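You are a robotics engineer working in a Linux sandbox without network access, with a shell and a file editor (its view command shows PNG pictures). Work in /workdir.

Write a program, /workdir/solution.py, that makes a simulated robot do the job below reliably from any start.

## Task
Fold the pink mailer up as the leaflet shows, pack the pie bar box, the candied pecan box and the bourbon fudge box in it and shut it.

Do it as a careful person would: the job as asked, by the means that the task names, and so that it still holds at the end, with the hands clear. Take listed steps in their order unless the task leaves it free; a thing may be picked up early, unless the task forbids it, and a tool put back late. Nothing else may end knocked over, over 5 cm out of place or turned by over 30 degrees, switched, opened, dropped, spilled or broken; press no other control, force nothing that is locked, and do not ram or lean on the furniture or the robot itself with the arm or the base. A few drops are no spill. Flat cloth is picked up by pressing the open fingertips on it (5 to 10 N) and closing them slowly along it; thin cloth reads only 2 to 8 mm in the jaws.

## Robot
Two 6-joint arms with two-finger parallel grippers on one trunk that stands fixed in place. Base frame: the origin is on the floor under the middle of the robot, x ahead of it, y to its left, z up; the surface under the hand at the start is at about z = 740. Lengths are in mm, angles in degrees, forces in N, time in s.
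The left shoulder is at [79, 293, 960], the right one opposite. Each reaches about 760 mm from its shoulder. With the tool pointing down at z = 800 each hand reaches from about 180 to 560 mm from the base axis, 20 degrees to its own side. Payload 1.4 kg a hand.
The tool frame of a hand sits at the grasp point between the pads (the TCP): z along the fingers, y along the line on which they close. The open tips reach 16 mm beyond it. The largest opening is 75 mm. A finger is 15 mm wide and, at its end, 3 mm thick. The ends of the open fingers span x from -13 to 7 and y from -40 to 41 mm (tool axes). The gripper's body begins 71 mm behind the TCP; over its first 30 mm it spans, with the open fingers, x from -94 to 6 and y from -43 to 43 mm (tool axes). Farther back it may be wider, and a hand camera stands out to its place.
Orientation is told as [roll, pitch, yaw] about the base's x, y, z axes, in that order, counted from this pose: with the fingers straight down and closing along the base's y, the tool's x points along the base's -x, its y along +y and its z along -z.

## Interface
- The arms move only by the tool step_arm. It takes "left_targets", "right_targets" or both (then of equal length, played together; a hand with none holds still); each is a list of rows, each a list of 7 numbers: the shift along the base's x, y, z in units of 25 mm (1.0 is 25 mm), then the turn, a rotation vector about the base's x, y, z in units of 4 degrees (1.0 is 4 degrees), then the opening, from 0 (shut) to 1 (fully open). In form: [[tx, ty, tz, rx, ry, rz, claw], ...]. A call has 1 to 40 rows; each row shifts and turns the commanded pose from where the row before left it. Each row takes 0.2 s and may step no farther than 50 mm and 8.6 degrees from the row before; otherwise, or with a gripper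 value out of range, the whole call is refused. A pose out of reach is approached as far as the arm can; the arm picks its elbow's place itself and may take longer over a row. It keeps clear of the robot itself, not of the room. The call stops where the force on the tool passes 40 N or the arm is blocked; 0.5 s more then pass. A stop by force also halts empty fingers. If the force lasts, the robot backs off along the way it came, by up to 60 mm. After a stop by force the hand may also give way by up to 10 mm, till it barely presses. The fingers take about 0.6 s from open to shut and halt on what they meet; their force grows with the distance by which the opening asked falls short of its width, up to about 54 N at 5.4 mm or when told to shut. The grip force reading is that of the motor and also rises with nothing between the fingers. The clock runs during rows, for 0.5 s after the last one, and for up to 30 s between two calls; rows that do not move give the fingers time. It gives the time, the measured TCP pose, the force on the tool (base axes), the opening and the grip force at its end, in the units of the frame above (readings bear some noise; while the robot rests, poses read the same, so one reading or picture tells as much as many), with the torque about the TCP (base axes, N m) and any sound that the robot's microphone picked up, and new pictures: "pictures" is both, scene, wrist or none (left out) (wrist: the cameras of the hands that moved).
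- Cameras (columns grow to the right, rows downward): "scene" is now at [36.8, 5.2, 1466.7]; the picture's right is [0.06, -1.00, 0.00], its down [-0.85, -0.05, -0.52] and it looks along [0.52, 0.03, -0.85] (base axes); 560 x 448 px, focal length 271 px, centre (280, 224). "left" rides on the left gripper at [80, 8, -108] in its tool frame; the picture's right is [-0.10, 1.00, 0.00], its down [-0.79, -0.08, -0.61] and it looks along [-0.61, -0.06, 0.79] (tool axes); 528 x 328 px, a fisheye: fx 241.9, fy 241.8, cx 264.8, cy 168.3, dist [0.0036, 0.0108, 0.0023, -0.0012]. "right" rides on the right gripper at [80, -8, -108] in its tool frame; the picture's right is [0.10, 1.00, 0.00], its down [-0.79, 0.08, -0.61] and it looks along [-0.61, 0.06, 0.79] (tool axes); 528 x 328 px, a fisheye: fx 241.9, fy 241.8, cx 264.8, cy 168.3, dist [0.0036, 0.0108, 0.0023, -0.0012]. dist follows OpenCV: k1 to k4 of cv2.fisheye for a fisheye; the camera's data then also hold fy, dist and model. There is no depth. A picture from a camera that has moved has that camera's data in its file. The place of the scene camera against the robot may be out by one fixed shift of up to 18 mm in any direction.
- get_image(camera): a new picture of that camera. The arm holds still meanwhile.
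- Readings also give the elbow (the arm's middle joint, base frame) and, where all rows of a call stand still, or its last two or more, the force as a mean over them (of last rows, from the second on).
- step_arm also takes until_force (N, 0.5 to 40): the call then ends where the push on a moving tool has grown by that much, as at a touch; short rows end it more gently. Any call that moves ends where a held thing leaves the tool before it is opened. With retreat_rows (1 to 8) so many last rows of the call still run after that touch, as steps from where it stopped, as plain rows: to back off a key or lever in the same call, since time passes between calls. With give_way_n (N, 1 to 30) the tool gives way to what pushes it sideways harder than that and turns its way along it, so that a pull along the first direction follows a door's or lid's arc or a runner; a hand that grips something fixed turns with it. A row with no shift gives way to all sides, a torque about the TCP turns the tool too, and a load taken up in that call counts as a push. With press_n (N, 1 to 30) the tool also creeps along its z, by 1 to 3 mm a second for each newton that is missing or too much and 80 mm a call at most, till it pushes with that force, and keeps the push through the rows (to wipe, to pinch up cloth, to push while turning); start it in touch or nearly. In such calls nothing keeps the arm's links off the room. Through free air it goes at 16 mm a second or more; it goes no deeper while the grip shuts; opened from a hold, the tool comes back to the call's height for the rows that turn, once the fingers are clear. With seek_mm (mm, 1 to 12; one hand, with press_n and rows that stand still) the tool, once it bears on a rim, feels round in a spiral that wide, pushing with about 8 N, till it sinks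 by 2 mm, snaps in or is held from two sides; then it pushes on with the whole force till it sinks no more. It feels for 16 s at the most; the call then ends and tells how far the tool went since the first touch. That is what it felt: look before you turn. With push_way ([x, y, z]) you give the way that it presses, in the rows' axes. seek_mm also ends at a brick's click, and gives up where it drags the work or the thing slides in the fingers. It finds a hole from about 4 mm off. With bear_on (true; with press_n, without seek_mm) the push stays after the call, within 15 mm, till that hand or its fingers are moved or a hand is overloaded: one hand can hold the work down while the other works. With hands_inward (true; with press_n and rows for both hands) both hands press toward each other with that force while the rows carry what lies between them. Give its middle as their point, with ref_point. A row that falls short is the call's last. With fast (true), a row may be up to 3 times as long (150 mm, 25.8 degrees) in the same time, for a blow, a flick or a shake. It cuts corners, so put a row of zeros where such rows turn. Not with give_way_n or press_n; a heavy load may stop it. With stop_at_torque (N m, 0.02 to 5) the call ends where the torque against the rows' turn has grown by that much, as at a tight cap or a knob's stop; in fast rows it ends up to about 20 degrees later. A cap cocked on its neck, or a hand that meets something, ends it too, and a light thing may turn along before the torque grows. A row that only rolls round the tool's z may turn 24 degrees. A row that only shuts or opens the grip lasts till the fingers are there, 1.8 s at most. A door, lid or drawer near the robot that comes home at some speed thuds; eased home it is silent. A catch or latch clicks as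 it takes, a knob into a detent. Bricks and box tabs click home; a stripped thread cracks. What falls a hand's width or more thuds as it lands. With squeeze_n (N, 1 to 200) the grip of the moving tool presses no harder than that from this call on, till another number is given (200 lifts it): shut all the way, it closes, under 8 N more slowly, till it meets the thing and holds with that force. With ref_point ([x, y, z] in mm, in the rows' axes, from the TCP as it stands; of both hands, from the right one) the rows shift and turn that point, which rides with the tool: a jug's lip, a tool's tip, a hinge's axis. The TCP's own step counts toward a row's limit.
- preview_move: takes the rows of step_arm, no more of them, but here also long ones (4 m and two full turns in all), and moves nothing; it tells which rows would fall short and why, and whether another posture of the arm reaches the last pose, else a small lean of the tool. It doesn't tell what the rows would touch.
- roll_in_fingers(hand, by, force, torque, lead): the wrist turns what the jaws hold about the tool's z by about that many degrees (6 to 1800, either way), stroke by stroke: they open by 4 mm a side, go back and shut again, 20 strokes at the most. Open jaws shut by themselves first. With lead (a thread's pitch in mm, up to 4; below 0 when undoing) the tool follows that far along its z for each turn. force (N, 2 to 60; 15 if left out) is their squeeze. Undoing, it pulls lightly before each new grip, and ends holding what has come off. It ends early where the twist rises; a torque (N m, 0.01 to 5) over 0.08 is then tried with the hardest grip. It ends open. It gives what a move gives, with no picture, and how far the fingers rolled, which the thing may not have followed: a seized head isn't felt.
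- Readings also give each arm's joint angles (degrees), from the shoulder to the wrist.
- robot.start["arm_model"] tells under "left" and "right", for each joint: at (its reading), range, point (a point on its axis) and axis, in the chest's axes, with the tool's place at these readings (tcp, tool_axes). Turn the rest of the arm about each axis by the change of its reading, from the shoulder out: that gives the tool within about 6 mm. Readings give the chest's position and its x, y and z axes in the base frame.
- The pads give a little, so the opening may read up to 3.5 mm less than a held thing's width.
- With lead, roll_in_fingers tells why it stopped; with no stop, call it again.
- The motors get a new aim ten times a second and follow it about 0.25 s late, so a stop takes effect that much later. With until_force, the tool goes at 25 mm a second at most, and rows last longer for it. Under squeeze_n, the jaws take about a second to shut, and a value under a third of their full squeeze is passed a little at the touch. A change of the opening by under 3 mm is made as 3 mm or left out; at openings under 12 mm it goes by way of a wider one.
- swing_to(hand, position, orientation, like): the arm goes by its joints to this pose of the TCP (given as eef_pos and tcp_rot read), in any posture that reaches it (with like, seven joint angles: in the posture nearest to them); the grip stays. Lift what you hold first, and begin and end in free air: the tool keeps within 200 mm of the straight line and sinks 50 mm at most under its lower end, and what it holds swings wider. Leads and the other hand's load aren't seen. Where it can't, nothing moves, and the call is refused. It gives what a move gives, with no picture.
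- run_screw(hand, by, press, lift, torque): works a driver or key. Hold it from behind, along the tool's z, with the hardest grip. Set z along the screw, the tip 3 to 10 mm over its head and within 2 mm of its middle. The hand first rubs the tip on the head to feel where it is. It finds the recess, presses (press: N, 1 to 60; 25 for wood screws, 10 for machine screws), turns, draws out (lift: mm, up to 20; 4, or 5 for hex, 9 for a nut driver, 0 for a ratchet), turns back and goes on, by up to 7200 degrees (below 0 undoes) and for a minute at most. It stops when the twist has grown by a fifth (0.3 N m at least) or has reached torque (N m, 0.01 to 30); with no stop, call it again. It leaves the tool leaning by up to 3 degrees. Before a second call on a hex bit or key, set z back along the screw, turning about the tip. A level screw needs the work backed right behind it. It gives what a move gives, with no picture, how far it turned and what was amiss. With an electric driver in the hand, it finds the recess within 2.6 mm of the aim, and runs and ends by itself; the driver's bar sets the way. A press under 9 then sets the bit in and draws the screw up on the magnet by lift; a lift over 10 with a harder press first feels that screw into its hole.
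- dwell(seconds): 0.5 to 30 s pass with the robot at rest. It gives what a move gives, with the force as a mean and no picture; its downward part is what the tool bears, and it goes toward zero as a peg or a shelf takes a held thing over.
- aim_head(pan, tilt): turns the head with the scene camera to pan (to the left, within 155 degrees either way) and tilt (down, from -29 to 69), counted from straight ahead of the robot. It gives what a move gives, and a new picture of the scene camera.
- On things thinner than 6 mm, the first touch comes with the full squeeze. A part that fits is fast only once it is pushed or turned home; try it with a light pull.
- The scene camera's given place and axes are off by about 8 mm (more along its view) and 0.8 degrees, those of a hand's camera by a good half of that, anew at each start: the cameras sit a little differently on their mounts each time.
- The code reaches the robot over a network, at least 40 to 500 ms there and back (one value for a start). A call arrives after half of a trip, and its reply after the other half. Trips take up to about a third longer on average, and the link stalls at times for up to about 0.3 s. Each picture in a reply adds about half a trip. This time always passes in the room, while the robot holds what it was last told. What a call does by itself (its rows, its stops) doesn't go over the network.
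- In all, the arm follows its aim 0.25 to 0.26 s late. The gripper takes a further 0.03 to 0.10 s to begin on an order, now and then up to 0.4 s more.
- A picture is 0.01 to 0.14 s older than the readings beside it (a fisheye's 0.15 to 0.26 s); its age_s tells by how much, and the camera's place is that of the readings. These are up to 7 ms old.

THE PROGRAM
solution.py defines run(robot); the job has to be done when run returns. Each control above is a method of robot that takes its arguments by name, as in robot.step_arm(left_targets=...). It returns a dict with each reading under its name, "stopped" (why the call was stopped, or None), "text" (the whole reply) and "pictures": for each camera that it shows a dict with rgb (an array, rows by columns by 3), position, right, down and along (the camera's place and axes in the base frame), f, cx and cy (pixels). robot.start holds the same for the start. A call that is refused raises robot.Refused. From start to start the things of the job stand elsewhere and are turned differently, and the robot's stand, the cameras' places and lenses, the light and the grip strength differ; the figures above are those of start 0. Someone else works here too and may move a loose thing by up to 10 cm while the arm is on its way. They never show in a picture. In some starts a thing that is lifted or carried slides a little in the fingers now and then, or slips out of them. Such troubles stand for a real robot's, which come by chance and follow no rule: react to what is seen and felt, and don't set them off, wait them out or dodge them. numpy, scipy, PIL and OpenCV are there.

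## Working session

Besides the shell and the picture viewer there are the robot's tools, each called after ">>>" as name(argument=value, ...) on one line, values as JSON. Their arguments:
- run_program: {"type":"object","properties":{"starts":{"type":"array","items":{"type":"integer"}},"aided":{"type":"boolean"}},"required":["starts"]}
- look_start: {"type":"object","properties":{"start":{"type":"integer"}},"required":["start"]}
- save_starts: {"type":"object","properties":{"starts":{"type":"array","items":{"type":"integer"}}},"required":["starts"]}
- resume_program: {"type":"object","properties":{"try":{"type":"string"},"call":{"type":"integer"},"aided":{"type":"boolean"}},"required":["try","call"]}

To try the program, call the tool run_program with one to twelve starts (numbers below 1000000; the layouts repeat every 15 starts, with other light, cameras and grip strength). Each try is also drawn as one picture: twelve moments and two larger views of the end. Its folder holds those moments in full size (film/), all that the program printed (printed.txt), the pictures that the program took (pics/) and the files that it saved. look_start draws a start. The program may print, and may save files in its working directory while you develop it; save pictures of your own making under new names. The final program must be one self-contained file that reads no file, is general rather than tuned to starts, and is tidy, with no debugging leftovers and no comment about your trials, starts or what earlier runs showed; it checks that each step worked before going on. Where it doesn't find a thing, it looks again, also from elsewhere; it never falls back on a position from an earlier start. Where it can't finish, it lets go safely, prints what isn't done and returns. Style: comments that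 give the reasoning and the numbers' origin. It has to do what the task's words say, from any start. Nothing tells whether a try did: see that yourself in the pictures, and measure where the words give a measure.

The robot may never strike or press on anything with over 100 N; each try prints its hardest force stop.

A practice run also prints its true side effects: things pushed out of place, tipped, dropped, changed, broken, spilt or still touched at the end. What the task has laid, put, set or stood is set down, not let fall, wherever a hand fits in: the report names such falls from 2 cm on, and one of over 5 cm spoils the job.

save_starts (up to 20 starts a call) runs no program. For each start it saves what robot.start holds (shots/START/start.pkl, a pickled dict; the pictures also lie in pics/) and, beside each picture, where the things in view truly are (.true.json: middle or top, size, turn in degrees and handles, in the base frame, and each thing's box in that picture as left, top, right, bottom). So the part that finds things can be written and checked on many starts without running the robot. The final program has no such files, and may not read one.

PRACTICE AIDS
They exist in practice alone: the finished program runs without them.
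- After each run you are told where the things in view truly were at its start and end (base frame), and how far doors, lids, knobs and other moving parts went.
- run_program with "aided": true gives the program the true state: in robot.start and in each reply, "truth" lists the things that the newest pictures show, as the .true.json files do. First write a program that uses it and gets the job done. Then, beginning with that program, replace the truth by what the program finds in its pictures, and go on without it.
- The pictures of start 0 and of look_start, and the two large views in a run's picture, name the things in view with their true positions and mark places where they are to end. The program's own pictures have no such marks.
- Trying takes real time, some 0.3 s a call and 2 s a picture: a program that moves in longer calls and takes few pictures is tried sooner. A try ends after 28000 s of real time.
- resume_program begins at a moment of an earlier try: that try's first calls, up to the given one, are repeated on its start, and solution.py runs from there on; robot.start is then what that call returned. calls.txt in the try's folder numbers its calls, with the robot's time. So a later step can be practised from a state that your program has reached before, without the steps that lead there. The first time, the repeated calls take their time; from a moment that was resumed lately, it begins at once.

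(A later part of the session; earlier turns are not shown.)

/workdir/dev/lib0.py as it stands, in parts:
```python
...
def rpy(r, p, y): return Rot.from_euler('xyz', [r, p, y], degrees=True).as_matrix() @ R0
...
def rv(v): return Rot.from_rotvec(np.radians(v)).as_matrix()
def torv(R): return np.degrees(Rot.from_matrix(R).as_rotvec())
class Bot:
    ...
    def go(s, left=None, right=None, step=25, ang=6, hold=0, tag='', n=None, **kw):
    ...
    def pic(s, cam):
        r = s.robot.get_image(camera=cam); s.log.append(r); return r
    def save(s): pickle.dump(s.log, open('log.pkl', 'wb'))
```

>>> run_program(starts=[0], aided=true)

```text
start 0: the program ran to its end; ended at 22 s after 11 calls; force stops 0; side effects: none; picture: runs/002_start0/film.png
truly, at the start (base frame, mm): pink mailer middle [470.0, 28.0, 741.0], turned 126.0 degrees; pie bar box middle [590.0, 273.0, 750.0], turned -43.0 degrees; pink mailer inside top [467.0, 26.0, 743.0], turned 126.0 degrees; candied pecan box middle [342.0, 393.0, 750.0], turned -176.0 degrees; bourbon fudge box middle [421.0, -357.0, 750.0], turned -54.0 degrees; pink mailer lid middle [317.0, -83.0, 741.0], turned to 0.0 degrees (shut 90.0, open 0.0); pink mailer right inner wall middle [351.0, 194.0, 741.0], turned to 0.0 degrees (shut 90.0, open 0.0); pink mailer right wall top middle [371.0, 166.0, 741.0], turned to 0.0 degrees (shut 90.0, open 0.0); pink mailer right outer wall middle [392.0, 138.0, 741.0], turned to 0.0 degrees (shut 90.0, open 0.0); pink mailer back wall middle [393.0, -28.0, 741.0], turned to -0.0 degrees (shut 90.0, open 0.0); pink mailer tuck flap middle [244.0, -136.0, 741.0], turned to -0.0 degrees (shut 90.0, open 0.0); pink mailer left lid wing middle [383.0, -177.0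, 741.0], turned to 0.0 degrees (shut 90.0, open 0.0); pink mailer right back ear middle [319.0, 77.0, 741.0], turned to 0.0 degrees (shut 90.0, open 0.0); pink mailer right lid wing middle [248.0, 10.0, 741.0], turned to 0.0 degrees (shut 90.0, open 0.0); pink mailer right front ear middle [472.0, 187.0, 741.0], turned to -0.0 degrees (shut 90.0, open 0.0); pink mailer left back ear middle [469.0, -131.0, 741.0], turned to 0.0 degrees (shut 90.0, open 0.0)
truly, at the end (base frame, mm): pink mailer middle [470.0, 28.0, 741.0], turned 126.0 degrees; pie bar box middle [590.0, 273.0, 750.0], turned -43.0 degrees; pink mailer inside top [467.0, 26.0, 743.0], turned 126.0 degrees; candied pecan box middle [342.0, 393.0, 750.0], turned -176.0 degrees; bourbon fudge box middle [421.0, -357.0, 750.0], turned -54.0 degrees; pink mailer back wall middle [393.0, -28.0, 741.0], turned to -0.0 degrees (shut 90.0, open 0.0); pink mailer left back ear middle [469.0, -131.0, 741.0], turned to 0.0 degrees (shut 90.0, open 0.0); pink mailer left outer wall middle [549.0, -81.0, 741.0], turned to 0.0 degrees (shut 90.0, open 0.0); pink mailer left lid wing middle [383.0, -177.0, 741.0], turned to 0.0 degrees (shut 90.0, open 0.0); pink mailer left wall top middle [570.0, -110.0, 741.0], turned to 0.0 degrees (shut 90.0, open 0.0); pink mailer lid middle [317.0, -83.0, 741.0], turned to 0.0 degrees (shut 90.0, open 0.0); pink mailer left inner wall middle [590.0, -138.0, 741.0], turned to 0.0 degrees (shut 90.0, open 0.0); pink mailer front wall middle [548.0, 84.0, 741.0], turned to 0.0 degrees (shut 90.0, open 0.0); pink mailer left front ear middle [622.0, -21.0, 741.0], turned to -0.0 degrees (shut 90.0, open 0.0); pink mailer right back ear middle [319.0, 77.0, 741.0], turned to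 0.0 degrees (shut 90.0, open 0.0); pink mailer right outer wall middle [392.0, 138.0, 741.0], turned to 0.0 degrees (shut 90.0, open 0.0)
truly, parts that move: pink mailer lid turns from 90 (shut) to 0 (open) degrees: 0 at the start, 0 to 0 on the way, 0 at the end; pink mailer right inner wall turns from 90 (shut) to 0 (open) degrees: 0 at the start, 0 to 0 on the way, 0 at the end; pink mailer right wall top turns from 90 (shut) to 0 (open) degrees: 0 at the start, 0 to 0 on the way, 0 at the end; pink mailer right outer wall turns from 90 (shut) to 0 (open) degrees: 0 at the start, 0 to 0 on the way, 0 at the end; pink mailer back wall turns from 90 (shut) to 0 (open) degrees: -0 at the start, -0 to -0 on the way, -0 at the end; pink mailer tuck flap turns from 90 (shut) to 0 (open) degrees: -0 at the start, -0 to -0 on the way, -0 at the end; pink mailer left lid wing turns from 90 (shut) to 0 (open) degrees: 0 at the start, 0 to 0 on the way, 0 at the end; pink mailer right back ear turns from 90 (shut) to 0 (open) degrees: 0 at the start, 0 to 0 on the way, 0 at the end
, 0.0]
right_ft_force: [-2.8, 1.0, -1.3]
right_ft_torque: [-0.02, 0.0, -0.05]
right_width: 75.0
right_gripper_force: 0.0
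right_joint angles: [-19.4, 6.0, 0.0, 105.0, 68.7, 90.3, -19.4]
right_elbow: [105.0, -316.0, 1223.1]
left joints allow a turn about the tool's z of: [100.0, -140.0]
right joints allow a turn about the tool's z of: [150.0, -100.0]
chest position: [0.0, 0.1, 959.9]
chest axes: [[1.0, 0.0, 0.0], [0.0, 1.0, 0.0], [0.0, 0.0, 1.0]]
head pan, tilt: [3.6, 58.7]
dict_keys(['stopped', 'text', 'time_s', 'left_eef_pos', 'left_tcp_rot', 'left_ft_force', 'left_ft_torque', 'left_width', 'left_gripper_force', 'left_joint angles', 'left_elbow', 'right_eef_pos', 'right_tcp_rot', 'right_ft_force', 'right_ft_torque', 'right_width', 'right_gripper_force', 'right_joint angles', 'right_elbow', "left joints allow a turn about the tool's z of", "right joints allow a turn about the tool's z of", 'chest position', 'chest axes', 'head pan, tilt', 'truth', 'pictures'])
zero       t=4.6 l p=[299.4 400.2 950. ] err=[-0.6  0.2  0. ] rerr=[0.2 0.4 0.4] F=[-0.6 -1.  -0.9] w=75.0 q=[-19.3   6.4 104.7  68.7  90.2 -19.4] 
zero       t=5.5 l p=[299.5 400.2 950. ] err=[-0.5  0.2  0. ] rerr=[0.2 0.4 0.4] F=[-0.7 -0.2 -0.2] w=75.0 q=[-19.3   6.4 104.7  68.7  90.2 -19.4] 
leaf       t=9.8 r p=[558.4 -39.9 961.7] err=[-1.6  0.1  1.7] rerr=[0.1 0.1 0.5] F=[-4.8 -4.5 -2.1] w=75.0 q=[ 32.2  39.2  64.   36.4 111.8  23.7] 
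leaf       t=11.4 r p=[638.1  -8.4 942.6] err=[-1.9  1.6  2.6] rerr=[ 0.3 -0.  -0.1] F=[-6.9 -3.8 -1.4] w=75.0 q=[ 31.9  57.1  42.7  29.7 115.5  19.9] 
leaf       t=12.6 r p=[637.7  22.4 939.7] err=[ -2.3 -97.6  -0.3] rerr=[-0.2 -0.   0.5] F=[-2.9 -1.2  0.8] w=75.0 q=[ 34.6  69.4  19.2  41.8 117.5  21.2] 
leaf       t=14.3 r p=[636.5  21.6 861.3] err=[ -3.5 -98.4   1.3] rerr=[-0.3  0.3  0.3] F=[-3.8 -3.5  0.2] w=75.0 q=[ 34.6  65.2  45.2  20.3 117.6  21.3] 
leaf       t=16.3 r p=[ 636.9 -108.6  858. ] err=[ -3.1 -98.6  -2. ] rerr=[-0.3  0.4 -0.4] F=[ 6.5  2.  -1.2] w=75.0 q=[ 22.4  47.8  79.8   0.1 108.6  13.5] 
back       t=19.0 r p=[ 449.1 -109.4  947.9] err=[ -0.9 -99.4  -2.1] rerr=[-0.5 -0.  -0.1] F=[ 1.4  0.2 -1.1] w=75.0 q=[27.2 28.3 76.1 57.8 99.4 25.7] 
down       t=20.6 r p=[ 446.9 -102.1  891.4] err=[  -3.1 -102.1   31.4] rerr=[ -0.2 -14.6  -0.4] F=[2.5 0.9 1.2] w=75.0 q=[23.9 58.2 39.3 87.5 88.  24.2] 
down       t=22.0 r p=[445.  -63.9 866.5] err=[  -5.  -163.9   66.5] rerr=[  0.1 -14.7   0.2] F=[-7.9 -3.8 -0.5] w=75.0 q=[28.  64.5 32.8 87.3 87.4 27.7]
```

```bash
cd /workdir; ls runs/002_start0 runs/002_start0/pics; head -c 1500 runs/002_start0/printed.txt; cat runs/002_start0/calls.txt | cut -c1-200; python3 -c "
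import pickle
L=pickle.load(open('runs/002_start0/log.pkl','rb'))
print(L[5]['text'][:1500])
"
```

```text
runs/002_start0:
calls.txt
film
film.png
log.pkl
pics
printed.txt
solution.py

runs/002_start0/pics:
000_left.json
000_left.png
000_right.json
000_right.png
000_scene.json
000_scene.png
001_left.json
001_left.png
001_right.json
001_right.png
001_scene.json
001_scene.png
004_right.json
004_right.png
004_scene.json
004_scene.png
005_right.json
005_right.png
005_scene.json
005_scene.png
006_right.json
006_right.png
006_scene.json
006_scene.png
007_right.json
007_right.png
007_scene.json
007_scene.png
008_right.json
008_right.png
008_scene.json
008_scene.png
010_right.json
010_right.png
011_right.json
011_right.png
aside      t=3.5 l p=[299.4 400.1 950. ] err=[-0.6  0.1  0. ] rerr=[0.2 0.4 0.3] F=[ 0.5 -0.7  0. ] w=75.0 q=[-19.3   6.4 104.7  68.7  90.2 -19.4] 
aside      t=3.5 r p=[ 297.5 -400.   950.2] err=[-2.5  0.   0.2] rerr=[-0.3  0.2 -0.2] F=[-2.8  1.  -1.3] w=75.0 q=[-19.4   6.  105.   68.7  90.3 -19.4] 
time_s: 3.5
left_eef_pos: [299.4, 400.1, 950.0]
left_tcp_rot: [0.3, -0.1, -0.1]
left_ft_force: [0.5, -0.7, 0.0]
left_ft_torque: [0.0, 0.02, 0.07]
left_width: 75.0
left_gripper_force: 0.1
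left_joint angles: [-19.3, 6.4, 0.0, 104.7, 68.7, 90.2, -19.4]
left_elbow: [107.0, 316.0, 1222.0]
right_eef_pos: [297.5, -400.0, 950.2]
right_tcp_rot: [-0.3, -0.2, 0.0]
right_ft_force: [-2.8, 1.0, -1.3]
right_ft_torque: [-0.02, 0.0, -0.05]
right_width: 75.0
right_gripper_force: 0.0
right_joint angles: [-19.4, 6.0, 0.0, 105.0, 68.7, 90.3, -19.4]
right_elbow: [105.0, -316.0, 1223.1]
left joints allow a turn about the tool's z of: [100.0, -140.0]
right joints allow a turn about the tool's z of: [150.0, -100.0]
chest position: [0.0, 0.1, 959.9]
chest axes: [[1.0, 0.0, 0.0], [0.0, 1.0, 0.0], [0.0, 0.0, 1.0]]
head pan, tilt: [3.6, 58.7]
dict_keys(['stopped', 'text', 'time_s', 'left_eef_pos', 'left_tcp_rot', 'left_ft_force', 'left_ft_torque', 'left_width', 'left_gripper_force', 'left_joint angles', 'left_elbow', 'right_eef_pos', 'right_tcp_rot', 'right_ft_force', 'right_ft_torque', 'right_width', 'right_gripper_force', 'right_joint angles', 'right_elbow', "left joints allow a turn about the tool's z of"1 3.5 s step_arm
2 4.6 s step_arm
3 5.5 s step_arm
4 9.8 s step_arm
5 11.4 s step_arm
6 12.6 s step_arm
7 14.3 s step_arm
8 16.3 s step_arm
9 19.0 s step_arm
10 20.6 s step_arm
11 22.0 s step_arm
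time_s: 12.6
left_eef_pos: [299.6, 400.2, 950.1]
left_tcp_rot: [0.3, -0.2, -0.1]
left_ft_force: [-0.4, -0.2, -0.1]
left_ft_torque: [0.0, 0.01, 0.01]
left_width: 75.0
left_gripper_force: 0.1
left_joint angles: [-19.3, 6.4, 0.0, 104.6, 68.7, 90.2, -19.4]
left_elbow: [107.0, 316.0, 1222.0]
right_eef_pos: [637.7, 22.4, 939.7]
right_tcp_rot: [-0.3, -55.0, 0.7]
right_ft_force: [-2.9, -1.2, 0.8]
right_ft_torque: [0.02, -0.03, 0.04]
right_width: 75.0
right_gripper_force: 0.1
right_joint angles: [34.6, 69.4, 0.0, 19.2, 41.8, 117.5, 21.2]
right_elbow: [279.9, -147.9, 1053.0]
right hand out of reach, approached as far as the arm can: row 2 (row 2: the arm is stretched; short by 11.0 mm and 0.0 degrees)
right joints allow a turn about the tool's z of: [10.0, 0.0]
chest position: [0.0, 0.1, 959.9]
chest axes: [[1.0, 0.0, 0.0], [0.0, 1.0, 0.0], [0.0, 0.0, 1.0]]
head pan, tilt: [3.6, 58.7]
```

```bash
cd /workdir; python3 -c "
import cv2, numpy as np
ims=[cv2.resize(cv2.rotate(cv2.imread(f'runs/002_start0/pics/{i:03d}_right.png'),cv2.ROTATE_180),None,fx=1.8,fy=1.8,interpolation=cv2.INTER_CUBIC) for i in (4,5,6,7,8,11)]
cv2.imwrite('tmp/a.png',np.vstack([np.hstack(ims[r*2:r*2+2]) for r in range(3)]))
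"
```

```text
(no output)
```

View /workdir/tmp/a.png

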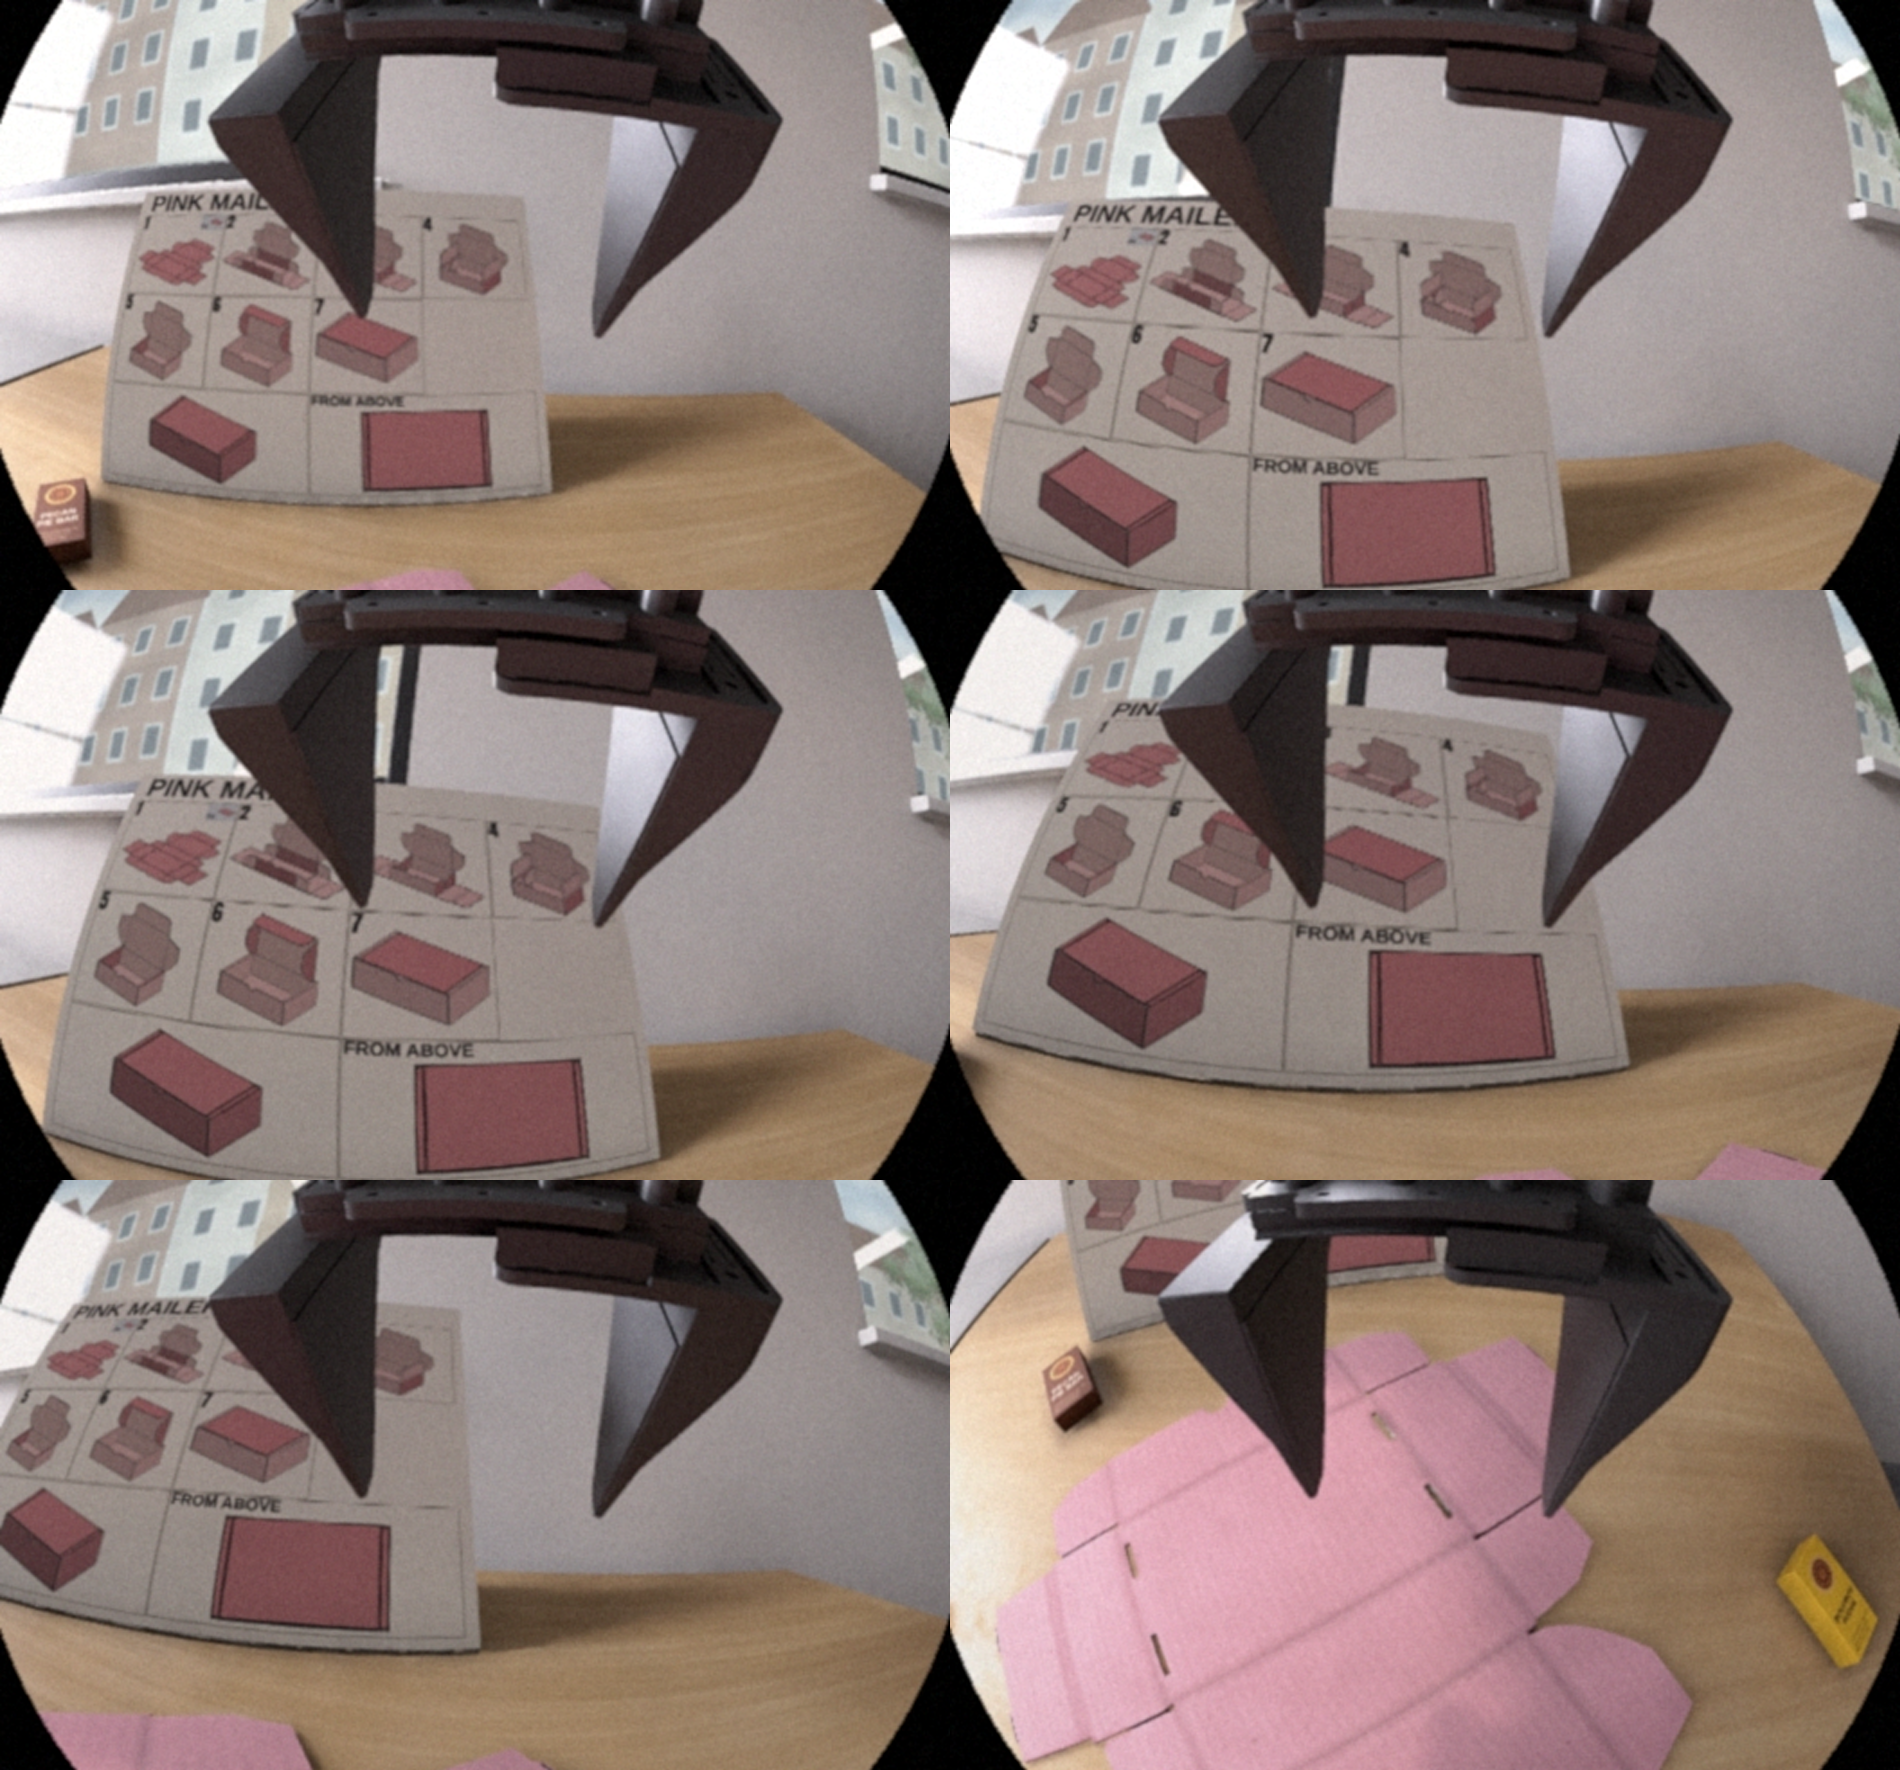

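```bash
cd /workdir; cat > dev/ana.py <<'E'
import numpy as np, cv2, json, pickle
def load(path):
    c=json.load(open(path+'.json')); c['rgb']=cv2.imread(path+'.png')[:,:,::-1].copy(); return c
def proj(c,P):
    d=np.asarray(P,float)-np.array(c['position']); x=d@np.array(c['right']); y=d@np.array(c['down']); z=d@np.array(c['along'])
    if c.get('model')=='fisheye':
        r=np.hypot(x,y)+1e-9; t=np.arctan2(r,z); k=c['dist']; td=t*(1+k[0]*t**2+k[1]*t**4+k[2]*t**6+k[3]*t**8)
        return np.stack([c['cx']+c['f']*td*x/r, c['cy']+c['fy']*td*y/r],-1)
    return np.stack([c['cx']+c['f']*x/z,c['cy']+c['f']*y/z],-1)
def ray(c,uv):
    uv=np.asarray(uv,float); x=(uv[...,0]-c['cx'])/c['f']; y=(uv[...,1]-c['cy'])/c.get('fy',c['f']); z=np.ones_like(x)
    if c.get('model')=='fisheye':
        td=np.hypot(x,y)+1e-9; t=td.copy(); k=c['dist']
        for _ in range(8): t=td/(1+k[0]*t**2+k[1]*t**4+k[2]*t**6+k[3]*t**8)
        x,y,z=x/td*np.sin(t),y/td*np.sin(t),np.cos(t)
    d=x[...,None]*np.array(c['right'])+y[...,None]*np.array(c['down'])+z[...,None]*np.array(c['along'])
    return d/np.linalg.norm(d,axis=-1,keepdims=True)
def ortho(c,centre,yaw,ur=(-270,270),vr=(-170,350),res=0.5,z=743):
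    u,v=np.meshgrid(np.arange(ur[0],ur[1],res),np.arange(vr[1],vr[0],-res)); a=np.radians(yaw)
    P=np.stack([centre[0]+u*np.cos(a)-v*np.sin(a),centre[1]+u*np.sin(a)+v*np.cos(a),np.full_like(u,z)],-1)
    m=proj(c,P).astype(np.float32)
    return cv2.remap(np.ascontiguousarray(c['rgb'][:,:,::-1]),m[...,0],m[...,1],cv2.INTER_CUBIC)
E
python3 -c "
import sys; sys.path.insert(0,'dev')
from ana import *
a=ortho(load('runs/002_start0/pics/001_scene'),[470,28],126,res=.6)
b=ortho(load('runs/002_start0/pics/011_right'),[470,28],126,res=.6)
for im in (a,b):
  for u in range(-250,251,50): cv2.line(im,(int((u+270)/.6),0),(int((u+270)/.6),2000),(255,0,0),1)
  for v in range(-150,351,50): cv2.line(im,(0,int((350-v)/.6)),(2000,int((350-v)/.6)),(255,0,0),1)
cv2.imwrite('tmp/a.png',np.hstack([a,b]))
"
```

```text
(no output)
```

View /workdir/tmp/a.png

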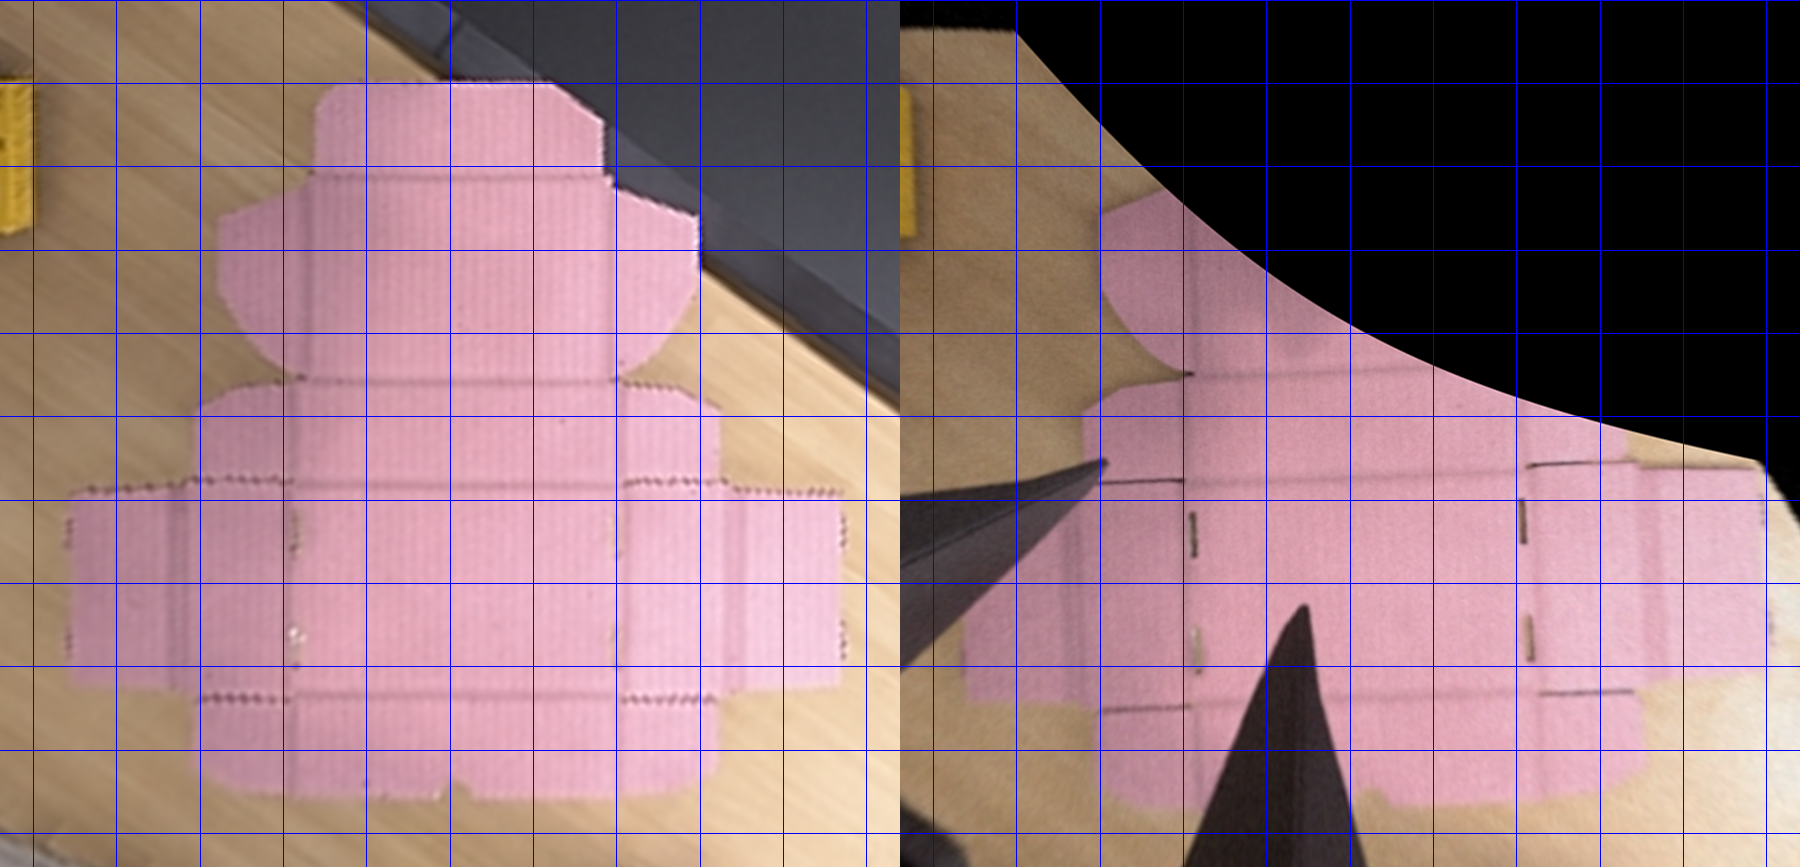

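```bash
cd /workdir; cat > dev/kin.py <<'E'
class Arm:
    def __init__(s, start, h):
        m = start['arm_model'][h]; use = [i for i, r in enumerate(m['range']) if r[1] > r[0]]
        s.use = use
        C = np.array(start['chest axes'], float).T; o = np.array(start['chest position'], float)
        s.q0 = np.array(m['at'])[use]; s.lim = np.array(m['range'])[use]
        s.pt = np.array(m['point'])[use] @ C.T + o
        s.ax = np.array(m['axis'])[use] @ C.T; s.ax /= np.linalg.norm(s.ax, axis=1, keepdims=True)
        s.p0 = C @ m['tcp'] + o; s.R0 = Rot.from_matrix(C @ np.array(m['tool_axes']).T).as_matrix()
    def fk(s, q):
        R = np.eye(3); t = np.zeros(3); pts = []; axs = []
        for a, p, d in zip(s.ax, s.pt, np.radians(q - s.q0)):
            pts.append(R @ p + t); axs.append(R @ a)
            Q = cv2.Rodrigues(a * d)[0]
            t = t + R @ (p - Q @ p); R = R @ Q
        return R @ s.p0 + t, R @ s.R0, np.array(pts), np.array(axs)
    def ik(s, p, R, q):
        q = np.array(q, float)
        for _ in range(60):
            pp, RR, pts, axs = s.fk(q)
            e = np.r_[p - pp, 200 * cv2.Rodrigues(R @ RR.T)[0].ravel()]
            if np.linalg.norm(e) < .05: break
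            J = np.vstack([np.cross(axs, pp - pts).T, 200 * axs.T])
            d = np.degrees(np.linalg.solve(J.T @ J + 25 * np.eye(6), J.T @ e))
            q = np.clip(q + d * min(1, 20 / abs(d).max()), s.lim[:, 0], s.lim[:, 1])
        return q, np.linalg.norm(e)
E
cat > tmp/t.py <<'E'
exec(open('dev/lib0.py').read()); exec(open('dev/kin.py').read())
st=pickle.load(open('shots/0/start.pkl','rb'))
A=Arm(st,'right')
for r in pickle.load(open('runs/002_start0/log.pkl','rb')):
    p,R,_,_=A.fk(np.array(r['right_joint angles'])[A.use]); print(p-r['right_eef_pos'],torv(R@rpy(*r['right_tcp_rot']).T))
E
python3 tmp/t.py
cat > dev/e2.py <<'E'
def tr(b):
    for t in b.r.get('truth', []):
        if t['name']=='pink mailer': print('   mailer', t['centre'], t['yaw'], t['tilt'], end='')
    print('  ', {t['name'][12:]: t['now'] for t in b.r.get('truth', []) if 'now' in t and abs(t['now'])>.5})
def run(robot):
    b = Bot(robot)
    b.go(left=([400, 120, 880], rpy(0,0,0), 0), right=([380, -90, 830], rpy(0,0,90), 1), pictures='both', tag='look')
    b.go(left=([400, 120, 880], rpy(0,0,-90), 0), right=([380, -90, 830], rpy(0,0,90), 0), pictures='both', tag='look')
    b.go(left=([400, 120, 880], rpy(0,0,0), 1), right=([400, -30, 850], rpy(40,0,0)@rv([0,0,-90]), 1), pictures='both', tag='look')
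    b.go(left=([400, 120, 880], rpy(0,0,-90), 1), pictures='both', tag='look'); b.pic('right')
    b.go(left=([400, 120, 880], rpy(0,0,-90), 0), pictures='both', tag='look'); b.pic('right')
    b.go(left=([400, 120, 880], rpy(0,0,0), 0), pictures='both', tag='look'); b.pic('right')
    b.go(left=([403, 30, 790], rpy(0,0,0), 0), right=([385, -270, 800], rpy(30,0,0), 0), pictures='both', tag='over')
    for z in (770, 762, 758, 754, 750, 745, 740):
        b.go(left=([403, 30, z],), hold=2, tag=f'z{z}')
    for z in (770, 762, 758, 754, 750, 745):
        b.go(right=([385, -270, z],), hold=2, tag=f'z{z}')
    b.pic('right'); b.pic('left')
    for y in (-255, -245, -240, -235, -230, -225):
        b.go(right=([385, y, 748],), hold=2, tag=f'y{y}', pictures='both'); tr(b)
    for z in (755, 760, 770, 780, 790):
        b.go(right=([385, -225, z],), hold=2, tag=f'z{z}', pictures='both'); tr(b)
    b.save()
E
cat dev/lib0.py dev/kin.py dev/e2.py > solution.py
```

```text
[ 0.1 -0.1  0.1] [-0.1  0.  -0. ]
[ 0.  -0.   0.1] [ 0.  0. -0.]
[-0.1 -0.   0.1] [ 0.  0. -0.]
[0.1 0.2 0.2] [ 0.  -0.1 -0.1]
[ 0.  -0.2 -0.4] [0. 0. 0.]
[-0.3 -0.3 -0.5] [-0.   0.1 -0.1]
[-0.1 -0.5 -0.1] [-0.  -0.  -0.1]
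[-0.2 -0.6 -0.2] [ 0.  0. -0.]
[ 0.1  0.  -0.1] [ 0.  -0.1  0. ]
[ 0.4 -0.2  0.1] [-0. -0. -0.]
[-0.   0.3  0.2] [ 0.1 -0.  -0. ]
```

>>> run_program(starts=[10], aided=true)

```text
start 10: the program ran to its end; ended at 53 s after 36 calls; force stops 1, the hardest at 40 N; side effects: pie box is still touched; picture: runs/003_start10/film.png
truly, at the start (base frame, mm): pink mailer middle [403.0, 2.0, 741.0], turned -95.0 degrees; pie bar box middle [452.0, 451.0, 750.0], turned -39.0 degrees; pink mailer inside top [407.0, 2.0, 743.0], turned -95.0 degrees; candied pecan box middle [526.0, 282.0, 750.0], turned -170.0 degrees; bourbon fudge box middle [488.0, -385.0, 750.0], turned -78.0 degrees; pink mailer left front ear middle [320.0, 139.0, 741.0], turned to -0.0 degrees (shut 90.0, open 0.0); pink mailer left inner wall middle [421.0, 206.0, 741.0], turned to 0.0 degrees (shut 90.0, open 0.0); pink mailer left wall top middle [418.0, 171.0, 741.0], turned to 0.0 degrees (shut 90.0, open 0.0); pink mailer left outer wall middle [415.0, 137.0, 741.0], turned to 0.0 degrees (shut 90.0, open 0.0); pink mailer right front ear middle [297.0, -117.0, 741.0], turned to -0.0 degrees (shut 90.0, open 0.0); pink mailer front wall middle [308.0, 11.0, 741.0], turned to 0.0 degrees (shut 90.0, open 0.0); pink mailer left back ear middle [508.0, 122.0, 741.0], turned to 0.0 degrees (shut 90.0, open 0.0); pink mailer right outer wall middle [390.0, -132.0, 741.0], turned to 0.0 degrees (shut 90.0, open 0.0); pink mailer right wall top middle [387.0, -167.0, 741.0], turned to 0.0 degrees (shut 90.0, open 0.0); pink mailer right inner wall middle [384.0, -201.0, 741.0], turned to 0.0 degrees (shut 90.0, open 0.0); pink mailer back wall middle [498.0, -7.0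, 741.0], turned to -0.0 degrees (shut 90.0, open 0.0)
truly, at the end (base frame, mm): pink mailer middle [402.0, 2.0, 741.0], turned -95.0 degrees; pie bar box middle [452.0, 451.0, 750.0], turned -39.0 degrees; pink mailer inside top [406.0, 2.0, 743.0], turned -95.0 degrees; candied pecan box middle [526.0, 282.0, 750.0], turned -170.0 degrees; bourbon fudge box middle [488.0, -385.0, 750.0], turned -78.0 degrees; pink mailer right inner wall middle [384.0, -201.0, 742.0], turned to -0.0 degrees (shut 90.0, open 0.0); pink mailer left outer wall middle [415.0, 137.0, 742.0], turned to 0.0 degrees (shut 90.0, open 0.0); pink mailer back wall middle [498.0, -7.0, 741.0], turned to 0.0 degrees (shut 90.0, open 0.0); pink mailer right wall top middle [387.0, -167.0, 742.0], turned to -0.0 degrees (shut 90.0, open 0.0); pink mailer front wall middle [308.0, 11.0, 742.0], turned to 0.0 degrees (shut 90.0, open 0.0); pink mailer left back ear middle [508.0, 122.0, 742.0], turned to 0.0 degrees (shut 90.0, open 0.0); pink mailer right outer wall middle [390.0, -132.0, 741.0], turned to 0.0 degrees (shut 90.0, open 0.0); pink mailer left front ear middle [320.0, 139.0, 742.0], turned to 0.0 degrees (shut 90.0, open 0.0); pink mailer left wall top middle [418.0, 171.0, 742.0], turned to -0.0 degrees (shut 90.0, open 0.0); pink mailer right back ear middle [485.0, -135.0, 742.0], turned to 0.0 degrees (shut 90.0, open 0.0); pink mailer left inner wall middle [421.0, 205.0, 742.0], turned to -0.0 degrees (shut 90.0, open 0.0)
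truly, parts that move: pink mailer left front ear turns from 90 (shut) to 0 (open) degrees: -0 at the start, -0 to -0 on the way, 0 at the end; pink mailer left inner wall turns from 90 (shut) to 0 (open) degrees: 0 at the start, 0 to 0 on the way, -0 at the end; pink mailer left wall top turns from 90 (shut) to 0 (open) degrees: 0 at the start, 0 to 0 on the way, -0 at the end; pink mailer left outer wall turns from 90 (shut) to 0 (open) degrees: 0 at the start, 0 to 0 on the way, 0 at the end; pink mailer right front ear turns from 90 (shut) to 0 (open) degrees: -0 at the start, -0 to -0 on the way, 0 at the end; pink mailer front wall turns from 90 (shut) to 0 (open) degrees: 0 at the start, 0 to 0 on the way, 0 at the end; pink mailer left back ear turns from 90 (shut) to 0 (open) degrees: 0 at the start, 0 to 0 on the way, 0 at the end; pink mailer right outer wall turns from 90 (shut) to 0 (open) degrees: 0 at the start, 0 to 0 on the way, 0 at the end
 385.5 -269.3  752.1] err=[0.5 0.7 7.1] rerr=[ 1.3  0.2 -0.2] F=[-0.9 -2.7 11.6] w=0.0 q=[ -8.6  44.4 105.2  35.7  59.1  -9.7] 
y-255      t=40.2 r p=[ 385.3 -266.1  752.6] err=[  0.3 -11.1   4.6] rerr=[-1.8  0.1  0. ] F=[  3.5 -13.3  18.7] w=0.0 q=[ -6.9  43.1 106.3  34.4  62.   -7.7] 
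   mailer [403.0, 2.0, 741.0] -95.0 0   {}
y-245      t=41.5 r p=[ 383.  -263.7  751.6] err=[ -2.  -18.7   3.6] rerr=[-4.   0.5  0.3] F=[  1.2 -18.3  23.1] w=0.0 q=[ -5.6  42.5 106.9  34.   64.2  -6.5] 
   mailer [403.0, 2.0, 741.0] -95.0 0   {}
y-240      t=42.8 r p=[ 382.6 -262.7  751.5] err=[ -2.4 -22.7   3.5] rerr=[-5.2  0.6  0.4] F=[  2.4 -20.9  26.7] w=0.0 q=[ -5.   42.1 107.1  33.8  65.4  -5.9] 
   mailer [403.0, 2.0, 741.0] -95.0 0   {}
y-235      t=44.0 r p=[ 382.6 -261.8  751.3] err=[ -2.4 -26.8   3.3] rerr=[-6.5  0.6  0.6] F=[  2.6 -22.8  29. ] w=0.0 q=[ -4.2  41.9 107.2  33.7  66.7  -5.3] 
   mailer [403.0, 2.0, 741.0] -95.0 0   {}
y-230      t=45.1 r p=[ 384.  -262.4  754.1] err=[ -1.  -32.4   6.1] rerr=[-7.5  0.6  0.7] F=[ 1.9 -2.6  8.3] w=0.0 q=[ -3.9  41.3 106.9  34.2  67.7  -5. ] stopped in row 3 (right hand): the force on the tool passed its limit at 40 N (the readings are from after the stop); the commanded pose is now the measured one
   mailer [403.0, 2.0, 741.0] -95.0 0   {}
y-225      t=46.4 r p=[ 383.9 -261.3  754.2] err=[ -1.1 -36.3   6.2] rerr=[-8.1  0.4  0.8] F=[ 3.5 -7.5 12.1] w=0.0 q=[ -3.5  41.1 107.1  33.9  68.2  -4.6] 
   mailer [403.0, 2.0, 741.0] -95.0 0   {}
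z755       t=47.6 r p=[ 382.6 -257.6  756.5] err=[ -2.4 -32.6   1.5] rerr=[-7.9  0.5  1.2] F=[ 3.1 -0.6 -1.4] w=0.0 q=[ -3.   40.8 107.2  34.3  68.   -4.5] 
   mailer [403.0, 2.0, 741.0] -95.0 0   {}
z760       t=48.9 r p=[ 382.1 -258.   760.7] err=[ -2.9 -33.    0.7] rerr=[-7.9  0.6  1.1] F=[-0.2 -0.6 -2.4] w=0.0 q=[ -3.   40.1 107.2  35.1  68.   -4.5] 
   mailer [402.0, 2.0, 741.0] -95.0 0   {}
z770       t=50.2 r p=[ 381.7 -257.2  770.6] err=[ -3.3 -32.2   0.6] rerr=[-7.9  0.7  1.1] F=[-0.1 -0.3 -2. ] w=0.0 q=[ -2.9  38.6 107.   36.8  68.   -4.2] 
   mailer [402.0, 2.0, 741.0] -95.0 0   {}
z780       t=51.5 r p=[ 382.8 -256.8  779.8] err=[ -2.2 -31.8  -0.2] rerr=[-7.9  0.6  1. ] F=[ 1.4 -0.8 -1.6] w=0.0 q=[ -2.9  37.4 106.5  38.4  68.   -4.2] 
   mailer [402.0, 2.0, 741.0] -95.0 0   {}
z790       t=52.7 r p=[ 382.2 -256.7  789.8] err=[ -2.8 -31.7  -0.2] rerr=[-7.9  0.7  1.1] F=[ 0.7 -0.9 -2. ] w=0.0 q=[ -2.9  36.  106.1  40.3  68.   -4.2] 
   mailer [402.0, 2.0, 741.0] -95.0 0   {}
```

```bash
cd /workdir; head -28 runs/003_start10/printed.txt | cut -c1-170; ls runs/003_start10/pics | grep png | tr '\n' ' '; cat >> dev/ana.py <<'E'
def mont(paths, out='/workdir/tmp/a.png', cols=3, f=1.0, crop=None):
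    ims=[]
    for p in paths:
        im=cv2.imread(p)
        if im is None: print('missing',p); continue
        if im.shape[0]==328: im=cv2.rotate(im,cv2.ROTATE_180)
        elif crop is not None: im=im[crop[1]:crop[3],crop[0]:crop[2]]
        s=528*f/im.shape[1]; im=cv2.resize(im,None,fx=s,fy=s,interpolation=cv2.INTER_CUBIC if s>1 else cv2.INTER_AREA)
        cv2.putText(im,p.split('/')[-1][:-4],(4,16),0,.55,(0,255,255),2); ims.append(im)
    rows=[]
    for k in range(0,len(ims),cols):
        r=ims[k:k+cols]; H=max(i.shape[0] for i in r); W=ims[0].shape[1]
        row=np.zeros((H,W*cols,3),np.uint8)
        for j,i in enumerate(r): row[:i.shape[0],j*W:j*W+min(W,i.shape[1])]=i[:,:W]
        rows.append(row)
    cv2.imwrite(out,np.vstack(rows))
E
cat > m.py <<'E'
#!/usr/bin/env python3
# usage: m.py RUN 12r 13l 14s ... [c=3] [f=1.0] [crop=x0,y0,x1,y1]
import sys,glob; sys.path.insert(0,'/workdir/dev')
from ana import *
d=glob.glob(f'/workdir/runs/{int(sys.argv[1]):03d}_*')[0]; kw={}; P=[]
for a in sys.argv[2:]:
    if a.startswith('c='): kw['cols']=int(a[2:])
    elif a.startswith('f='): kw['f']=float(a[2:])
    elif a.startswith('o='): kw['out']='/workdir/tmp/'+a[2:]+'.png'
    elif a.startswith('crop='): kw['crop']=list(map(int,a[5:].split(',')))
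    else:
        cam={'r':'right','l':'left','s':'scene'}[a[-1]]
        if '-' in a:
            lo,hi=map(int,a[:-1].split('-')); P+=[p for p in sorted(glob.glob(f'{d}/pics/*_{cam}.png')) if lo<=int(p.split('/')[-1].split('_')[0])<=hi]
        else: P.append(f"{d}/pics/{int(a[:-1]):03d}_{cam}.png")
mont(P,**kw)
E
chmod +x m.py; ./m.py 3 1r 2r 3r 5r 7r 9r 3l 4l 6l f=1.1
```

```text
look       t=3.6 l p=[398.9 121.5 880. ] err=[-1.1  1.5  0. ] rerr=[-0.3  0.  -0.4] F=[-2.7  2.6  0.9] w=0.0 q=[24.9 36.1 79.8 64.  89.7 24.5] 
look       t=3.6 r p=[378.3 -89.8 831.9] err=[-1.7  0.2  1.9] rerr=[-0.  -0.3 -0.3] F=[-0.7  0.6  1. ] w=74.9 q=[ 38.7  36.1  91.3  52.4  90.2 -51. ] 
look       t=6.5 l p=[399.  120.6 879. ] err=[-1.   0.6 -1. ] rerr=[ 0.1  0.3 32.2] F=[ 2.3 -1.6  1.1] w=0.0 q=[ 30.8  36.4  79.7  64.2  89.9 -27. ] 
look       t=6.5 r p=[379.  -89.8 830.8] err=[-1.   0.2  0.8] rerr=[-0.2  0.   0. ] F=[ 0.2 -0.1  1.2] w=0.0 q=[ 38.6  36.6  90.8  52.7  90.2 -51.3] 
look       t=10.2 l p=[399.  120.1 877.5] err=[-1.   0.1 -2.5] rerr=[ 0.2  0.4 31.6] F=[ 3.4 -1.8  0.6] w=74.9 q=[22.6 33.4 84.8 62.3 90.  54.2] 
look       t=10.2 r p=[399.1 -31.9 849.2] err=[-0.9 -1.9 -0.8] rerr=[-0.5  0.1  0.3] F=[-0.3  0.8 -0.5] w=74.2 q=[ 30.   27.6 104.5  25.7  56.4 -53.5] 
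look       t=14.0 l p=[400.2 120.5 878.5] err=[ 0.2  0.5 -1.5] rerr=[ 0.2  0.4 32.1] F=[-0.1  0.3 -1.5] w=74.9 q=[ 30.7  36.8  79.   64.6  89.9 -27.2] 
look       t=15.4 l p=[399.7 120.6 879.4] err=[-0.3  0.6 -0.6] rerr=[ 0.2  0.2 32. ] F=[ 2.3 -1.  -1.2] w=0.0 q=[ 30.8  36.5  79.3  64.4  90.  -27.2] 
look       t=19.1 l p=[399.2 119.6 879. ] err=[-0.8 -0.4 -1. ] rerr=[ 0.2  0.1 31.5] F=[ 3.4 -2.7  0.1] w=0.0 q=[22.7 33.1 84.9 62.2 90.1 54.2] 
over       t=23.2 l p=[402.   32.2 791.8] err=[-1.   2.2  1.8] rerr=[-0.1  0.1 31.6] F=[-4.6  2.4  0.8] w=0.0 q=[32.8 49.2 77.9 52.8 89.9 64.4] 
over       t=23.2 r p=[ 385.1 -270.   800.8] err=[0.1 0.  0.8] rerr=[ 0.3 -0.4  0.2] F=[-3.2  0.7  0.4] w=0.0 q=[ -8.3  36.7 104.4  43.4  60.   -9.8] 
z770       t=24.5 l p=[403.2  31.1 772.3] err=[0.2 1.1 2.3] rerr=[-0.2 -0.1 31.6] F=[-1.1  0.1  1.3] w=0.0 q=[32.8 51.4 78.7 49.6 89.9 64.4] 
z762       t=25.7 l p=[402.9  30.6 763.5] err=[-0.1  0.6  1.5] rerr=[-0.2 -0.1 31.6] F=[0.2 0.2 1.6] w=0.0 q=[32.9 52.4 79.  48.4 89.9 64.5] 
z758       t=26.9 l p=[402.8  30.6 760.6] err=[-0.2  0.6  2.6] rerr=[-0.2 -0.1 31.6] F=[ 2.4 -0.8  5.1] w=0.0 q=[32.9 52.7 79.2 47.9 89.9 64.5] 
z754       t=28.1 l p=[402.7  30.7 760.1] err=[-0.3  0.7  6.1] rerr=[-0.2 -0.1 31.6] F=[ 2.5 -1.2  9. ] w=0.0 q=[32.9 52.8 79.2 47.9 89.9 64.5] 
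z750       t=29.2 l p=[402.5  30.7 758.9] err=[-0.5  0.7  8.9] rerr=[-0.3  0.2 31.6] F=[-2.5  2.4 14.4] w=0.0 q=[32.8 52.9 79.2 47.8 89.6 64.4] 
z745       t=30.4 l p=[401.9  30.8 758. ] err=[-1.1  0.8 13. ] rerr=[-0.4  0.5 31.6] F=[-0.2  3.1 20.9] w=0.0 q=[32.7 53.1 79.3 47.7 89.4 64.4] 
z740       t=31.6 l p=[400.   31.6 756.1] err=[-3.   1.6 16.1] rerr=[ 0.   1.  31.6] F=[ 2.2  4.  26.3] w=0.0 q=[32.8 53.4 79.2 48.  89.3 64.3] 
z770       t=33.0 r p=[ 385.1 -270.1  771.2] err=[ 0.1 -0.1  1.2] rerr=[ 0.3 -0.2  0.2] F=[-0.1 -0.5  1.1] w=0.0 q=[ -8.3  41.  105.3  38.5  60.1  -9.8] 
z762       t=34.2 r p=[ 385.3 -270.   762.9] err=[0.3 0.  0.9] rerr=[ 0.3 -0.1  0.2] F=[ 0.4 -0.1  1.2] w=0.0 q=[ -8.3  42.3 105.4  37.1  60.1  -9.8] 
z758       t=35.3 r p=[ 385.4 -270.   759.5] err=[0.4 0.  1.5] rerr=[ 0.3 -0.1  0.2] F=[-0.7  0.4  1.4] w=0.0 q=[ -8.3  42.8 105.4  36.6  60.1  -9.8] 
z754       t=36.5 r p=[ 385.4 -270.   754.8] err=[0.4 0.  0.8] rerr=[ 0.3 -0.1  0.2] F=[ 0.5 -0.4  1.3] w=0.0 q=[ -8.3  43.6 105.4  35.8  60.1  -9.8] 
z750       t=37.7 r p=[ 385.4 -270.1  753.2] err=[ 0.4 -0.1  3.2] rerr=[0.5 0.  0. ] F=[-1.8 -0.3  5.7] w=0.0 q=[ -8.4  43.9 105.4  35.6  59.9  -9.7] 
z745       t=38.9 r p=[ 385.5 -269.3  752.1] err=[0.5 0.7 7.1] rerr=[ 1.3  0.2 -0.2] F=[-0.9 -2.7 11.6] w=0.0 q=[ -8.6  44.4 105.2  35.7  59.1  -9.7] 
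y-255      t=40.2 r p=[ 385.3 -266.1  752.6] err=[  0.3 -11.1   4.6] rerr=[-1.8  0.1  0. ] F=[  3.5 -13.3  18.7] w=0.0 q=[ -6.9  43.1 106.3  34.4  62.   -7.7] 
   mailer [403.0, 2.0, 741.0] -95.0 0   {}
y-245      t=41.5 r p=[ 383.  -263.7  751.6] err=[ -2.  -18.7   3.6] rerr=[-4.   0.5  0.3] F=[  1.2 -18.3  23.1] w=0.0 q=[ -5.6  42.5 106.9  34.   64.2  -6.5] 
   mailer [403.0, 2.0, 741.0] -95.0 0   {}
000_left.png 000_right.png 000_scene.png 001_left.png 001_right.png 001_scene.png 002_left.png 002_right.png 002_scene.png 003_left.png 003_right.png 003_scene.png 004_left.png 004_scene.png 005_right.png 006_left.png 006_scene.png 007_right.png 008_left.png 008_scene.png 009_right.png 010_left.png 010_right.png 010_scene.png 026_right.png 027_left.png 028_right.png 028_scene.png 029_right.png 029_scene.png 030_right.png 030_scene.png 031_right.png 031_scene.png 032_right.png 032_scene.png 033_right.png 033_scene.png 034_right.png 034_scene.png 035_right.png 035_scene.png 036_right.png 036_scene.png 037_right.png 037_scene.png 038_right.png 038_scene.png 
```

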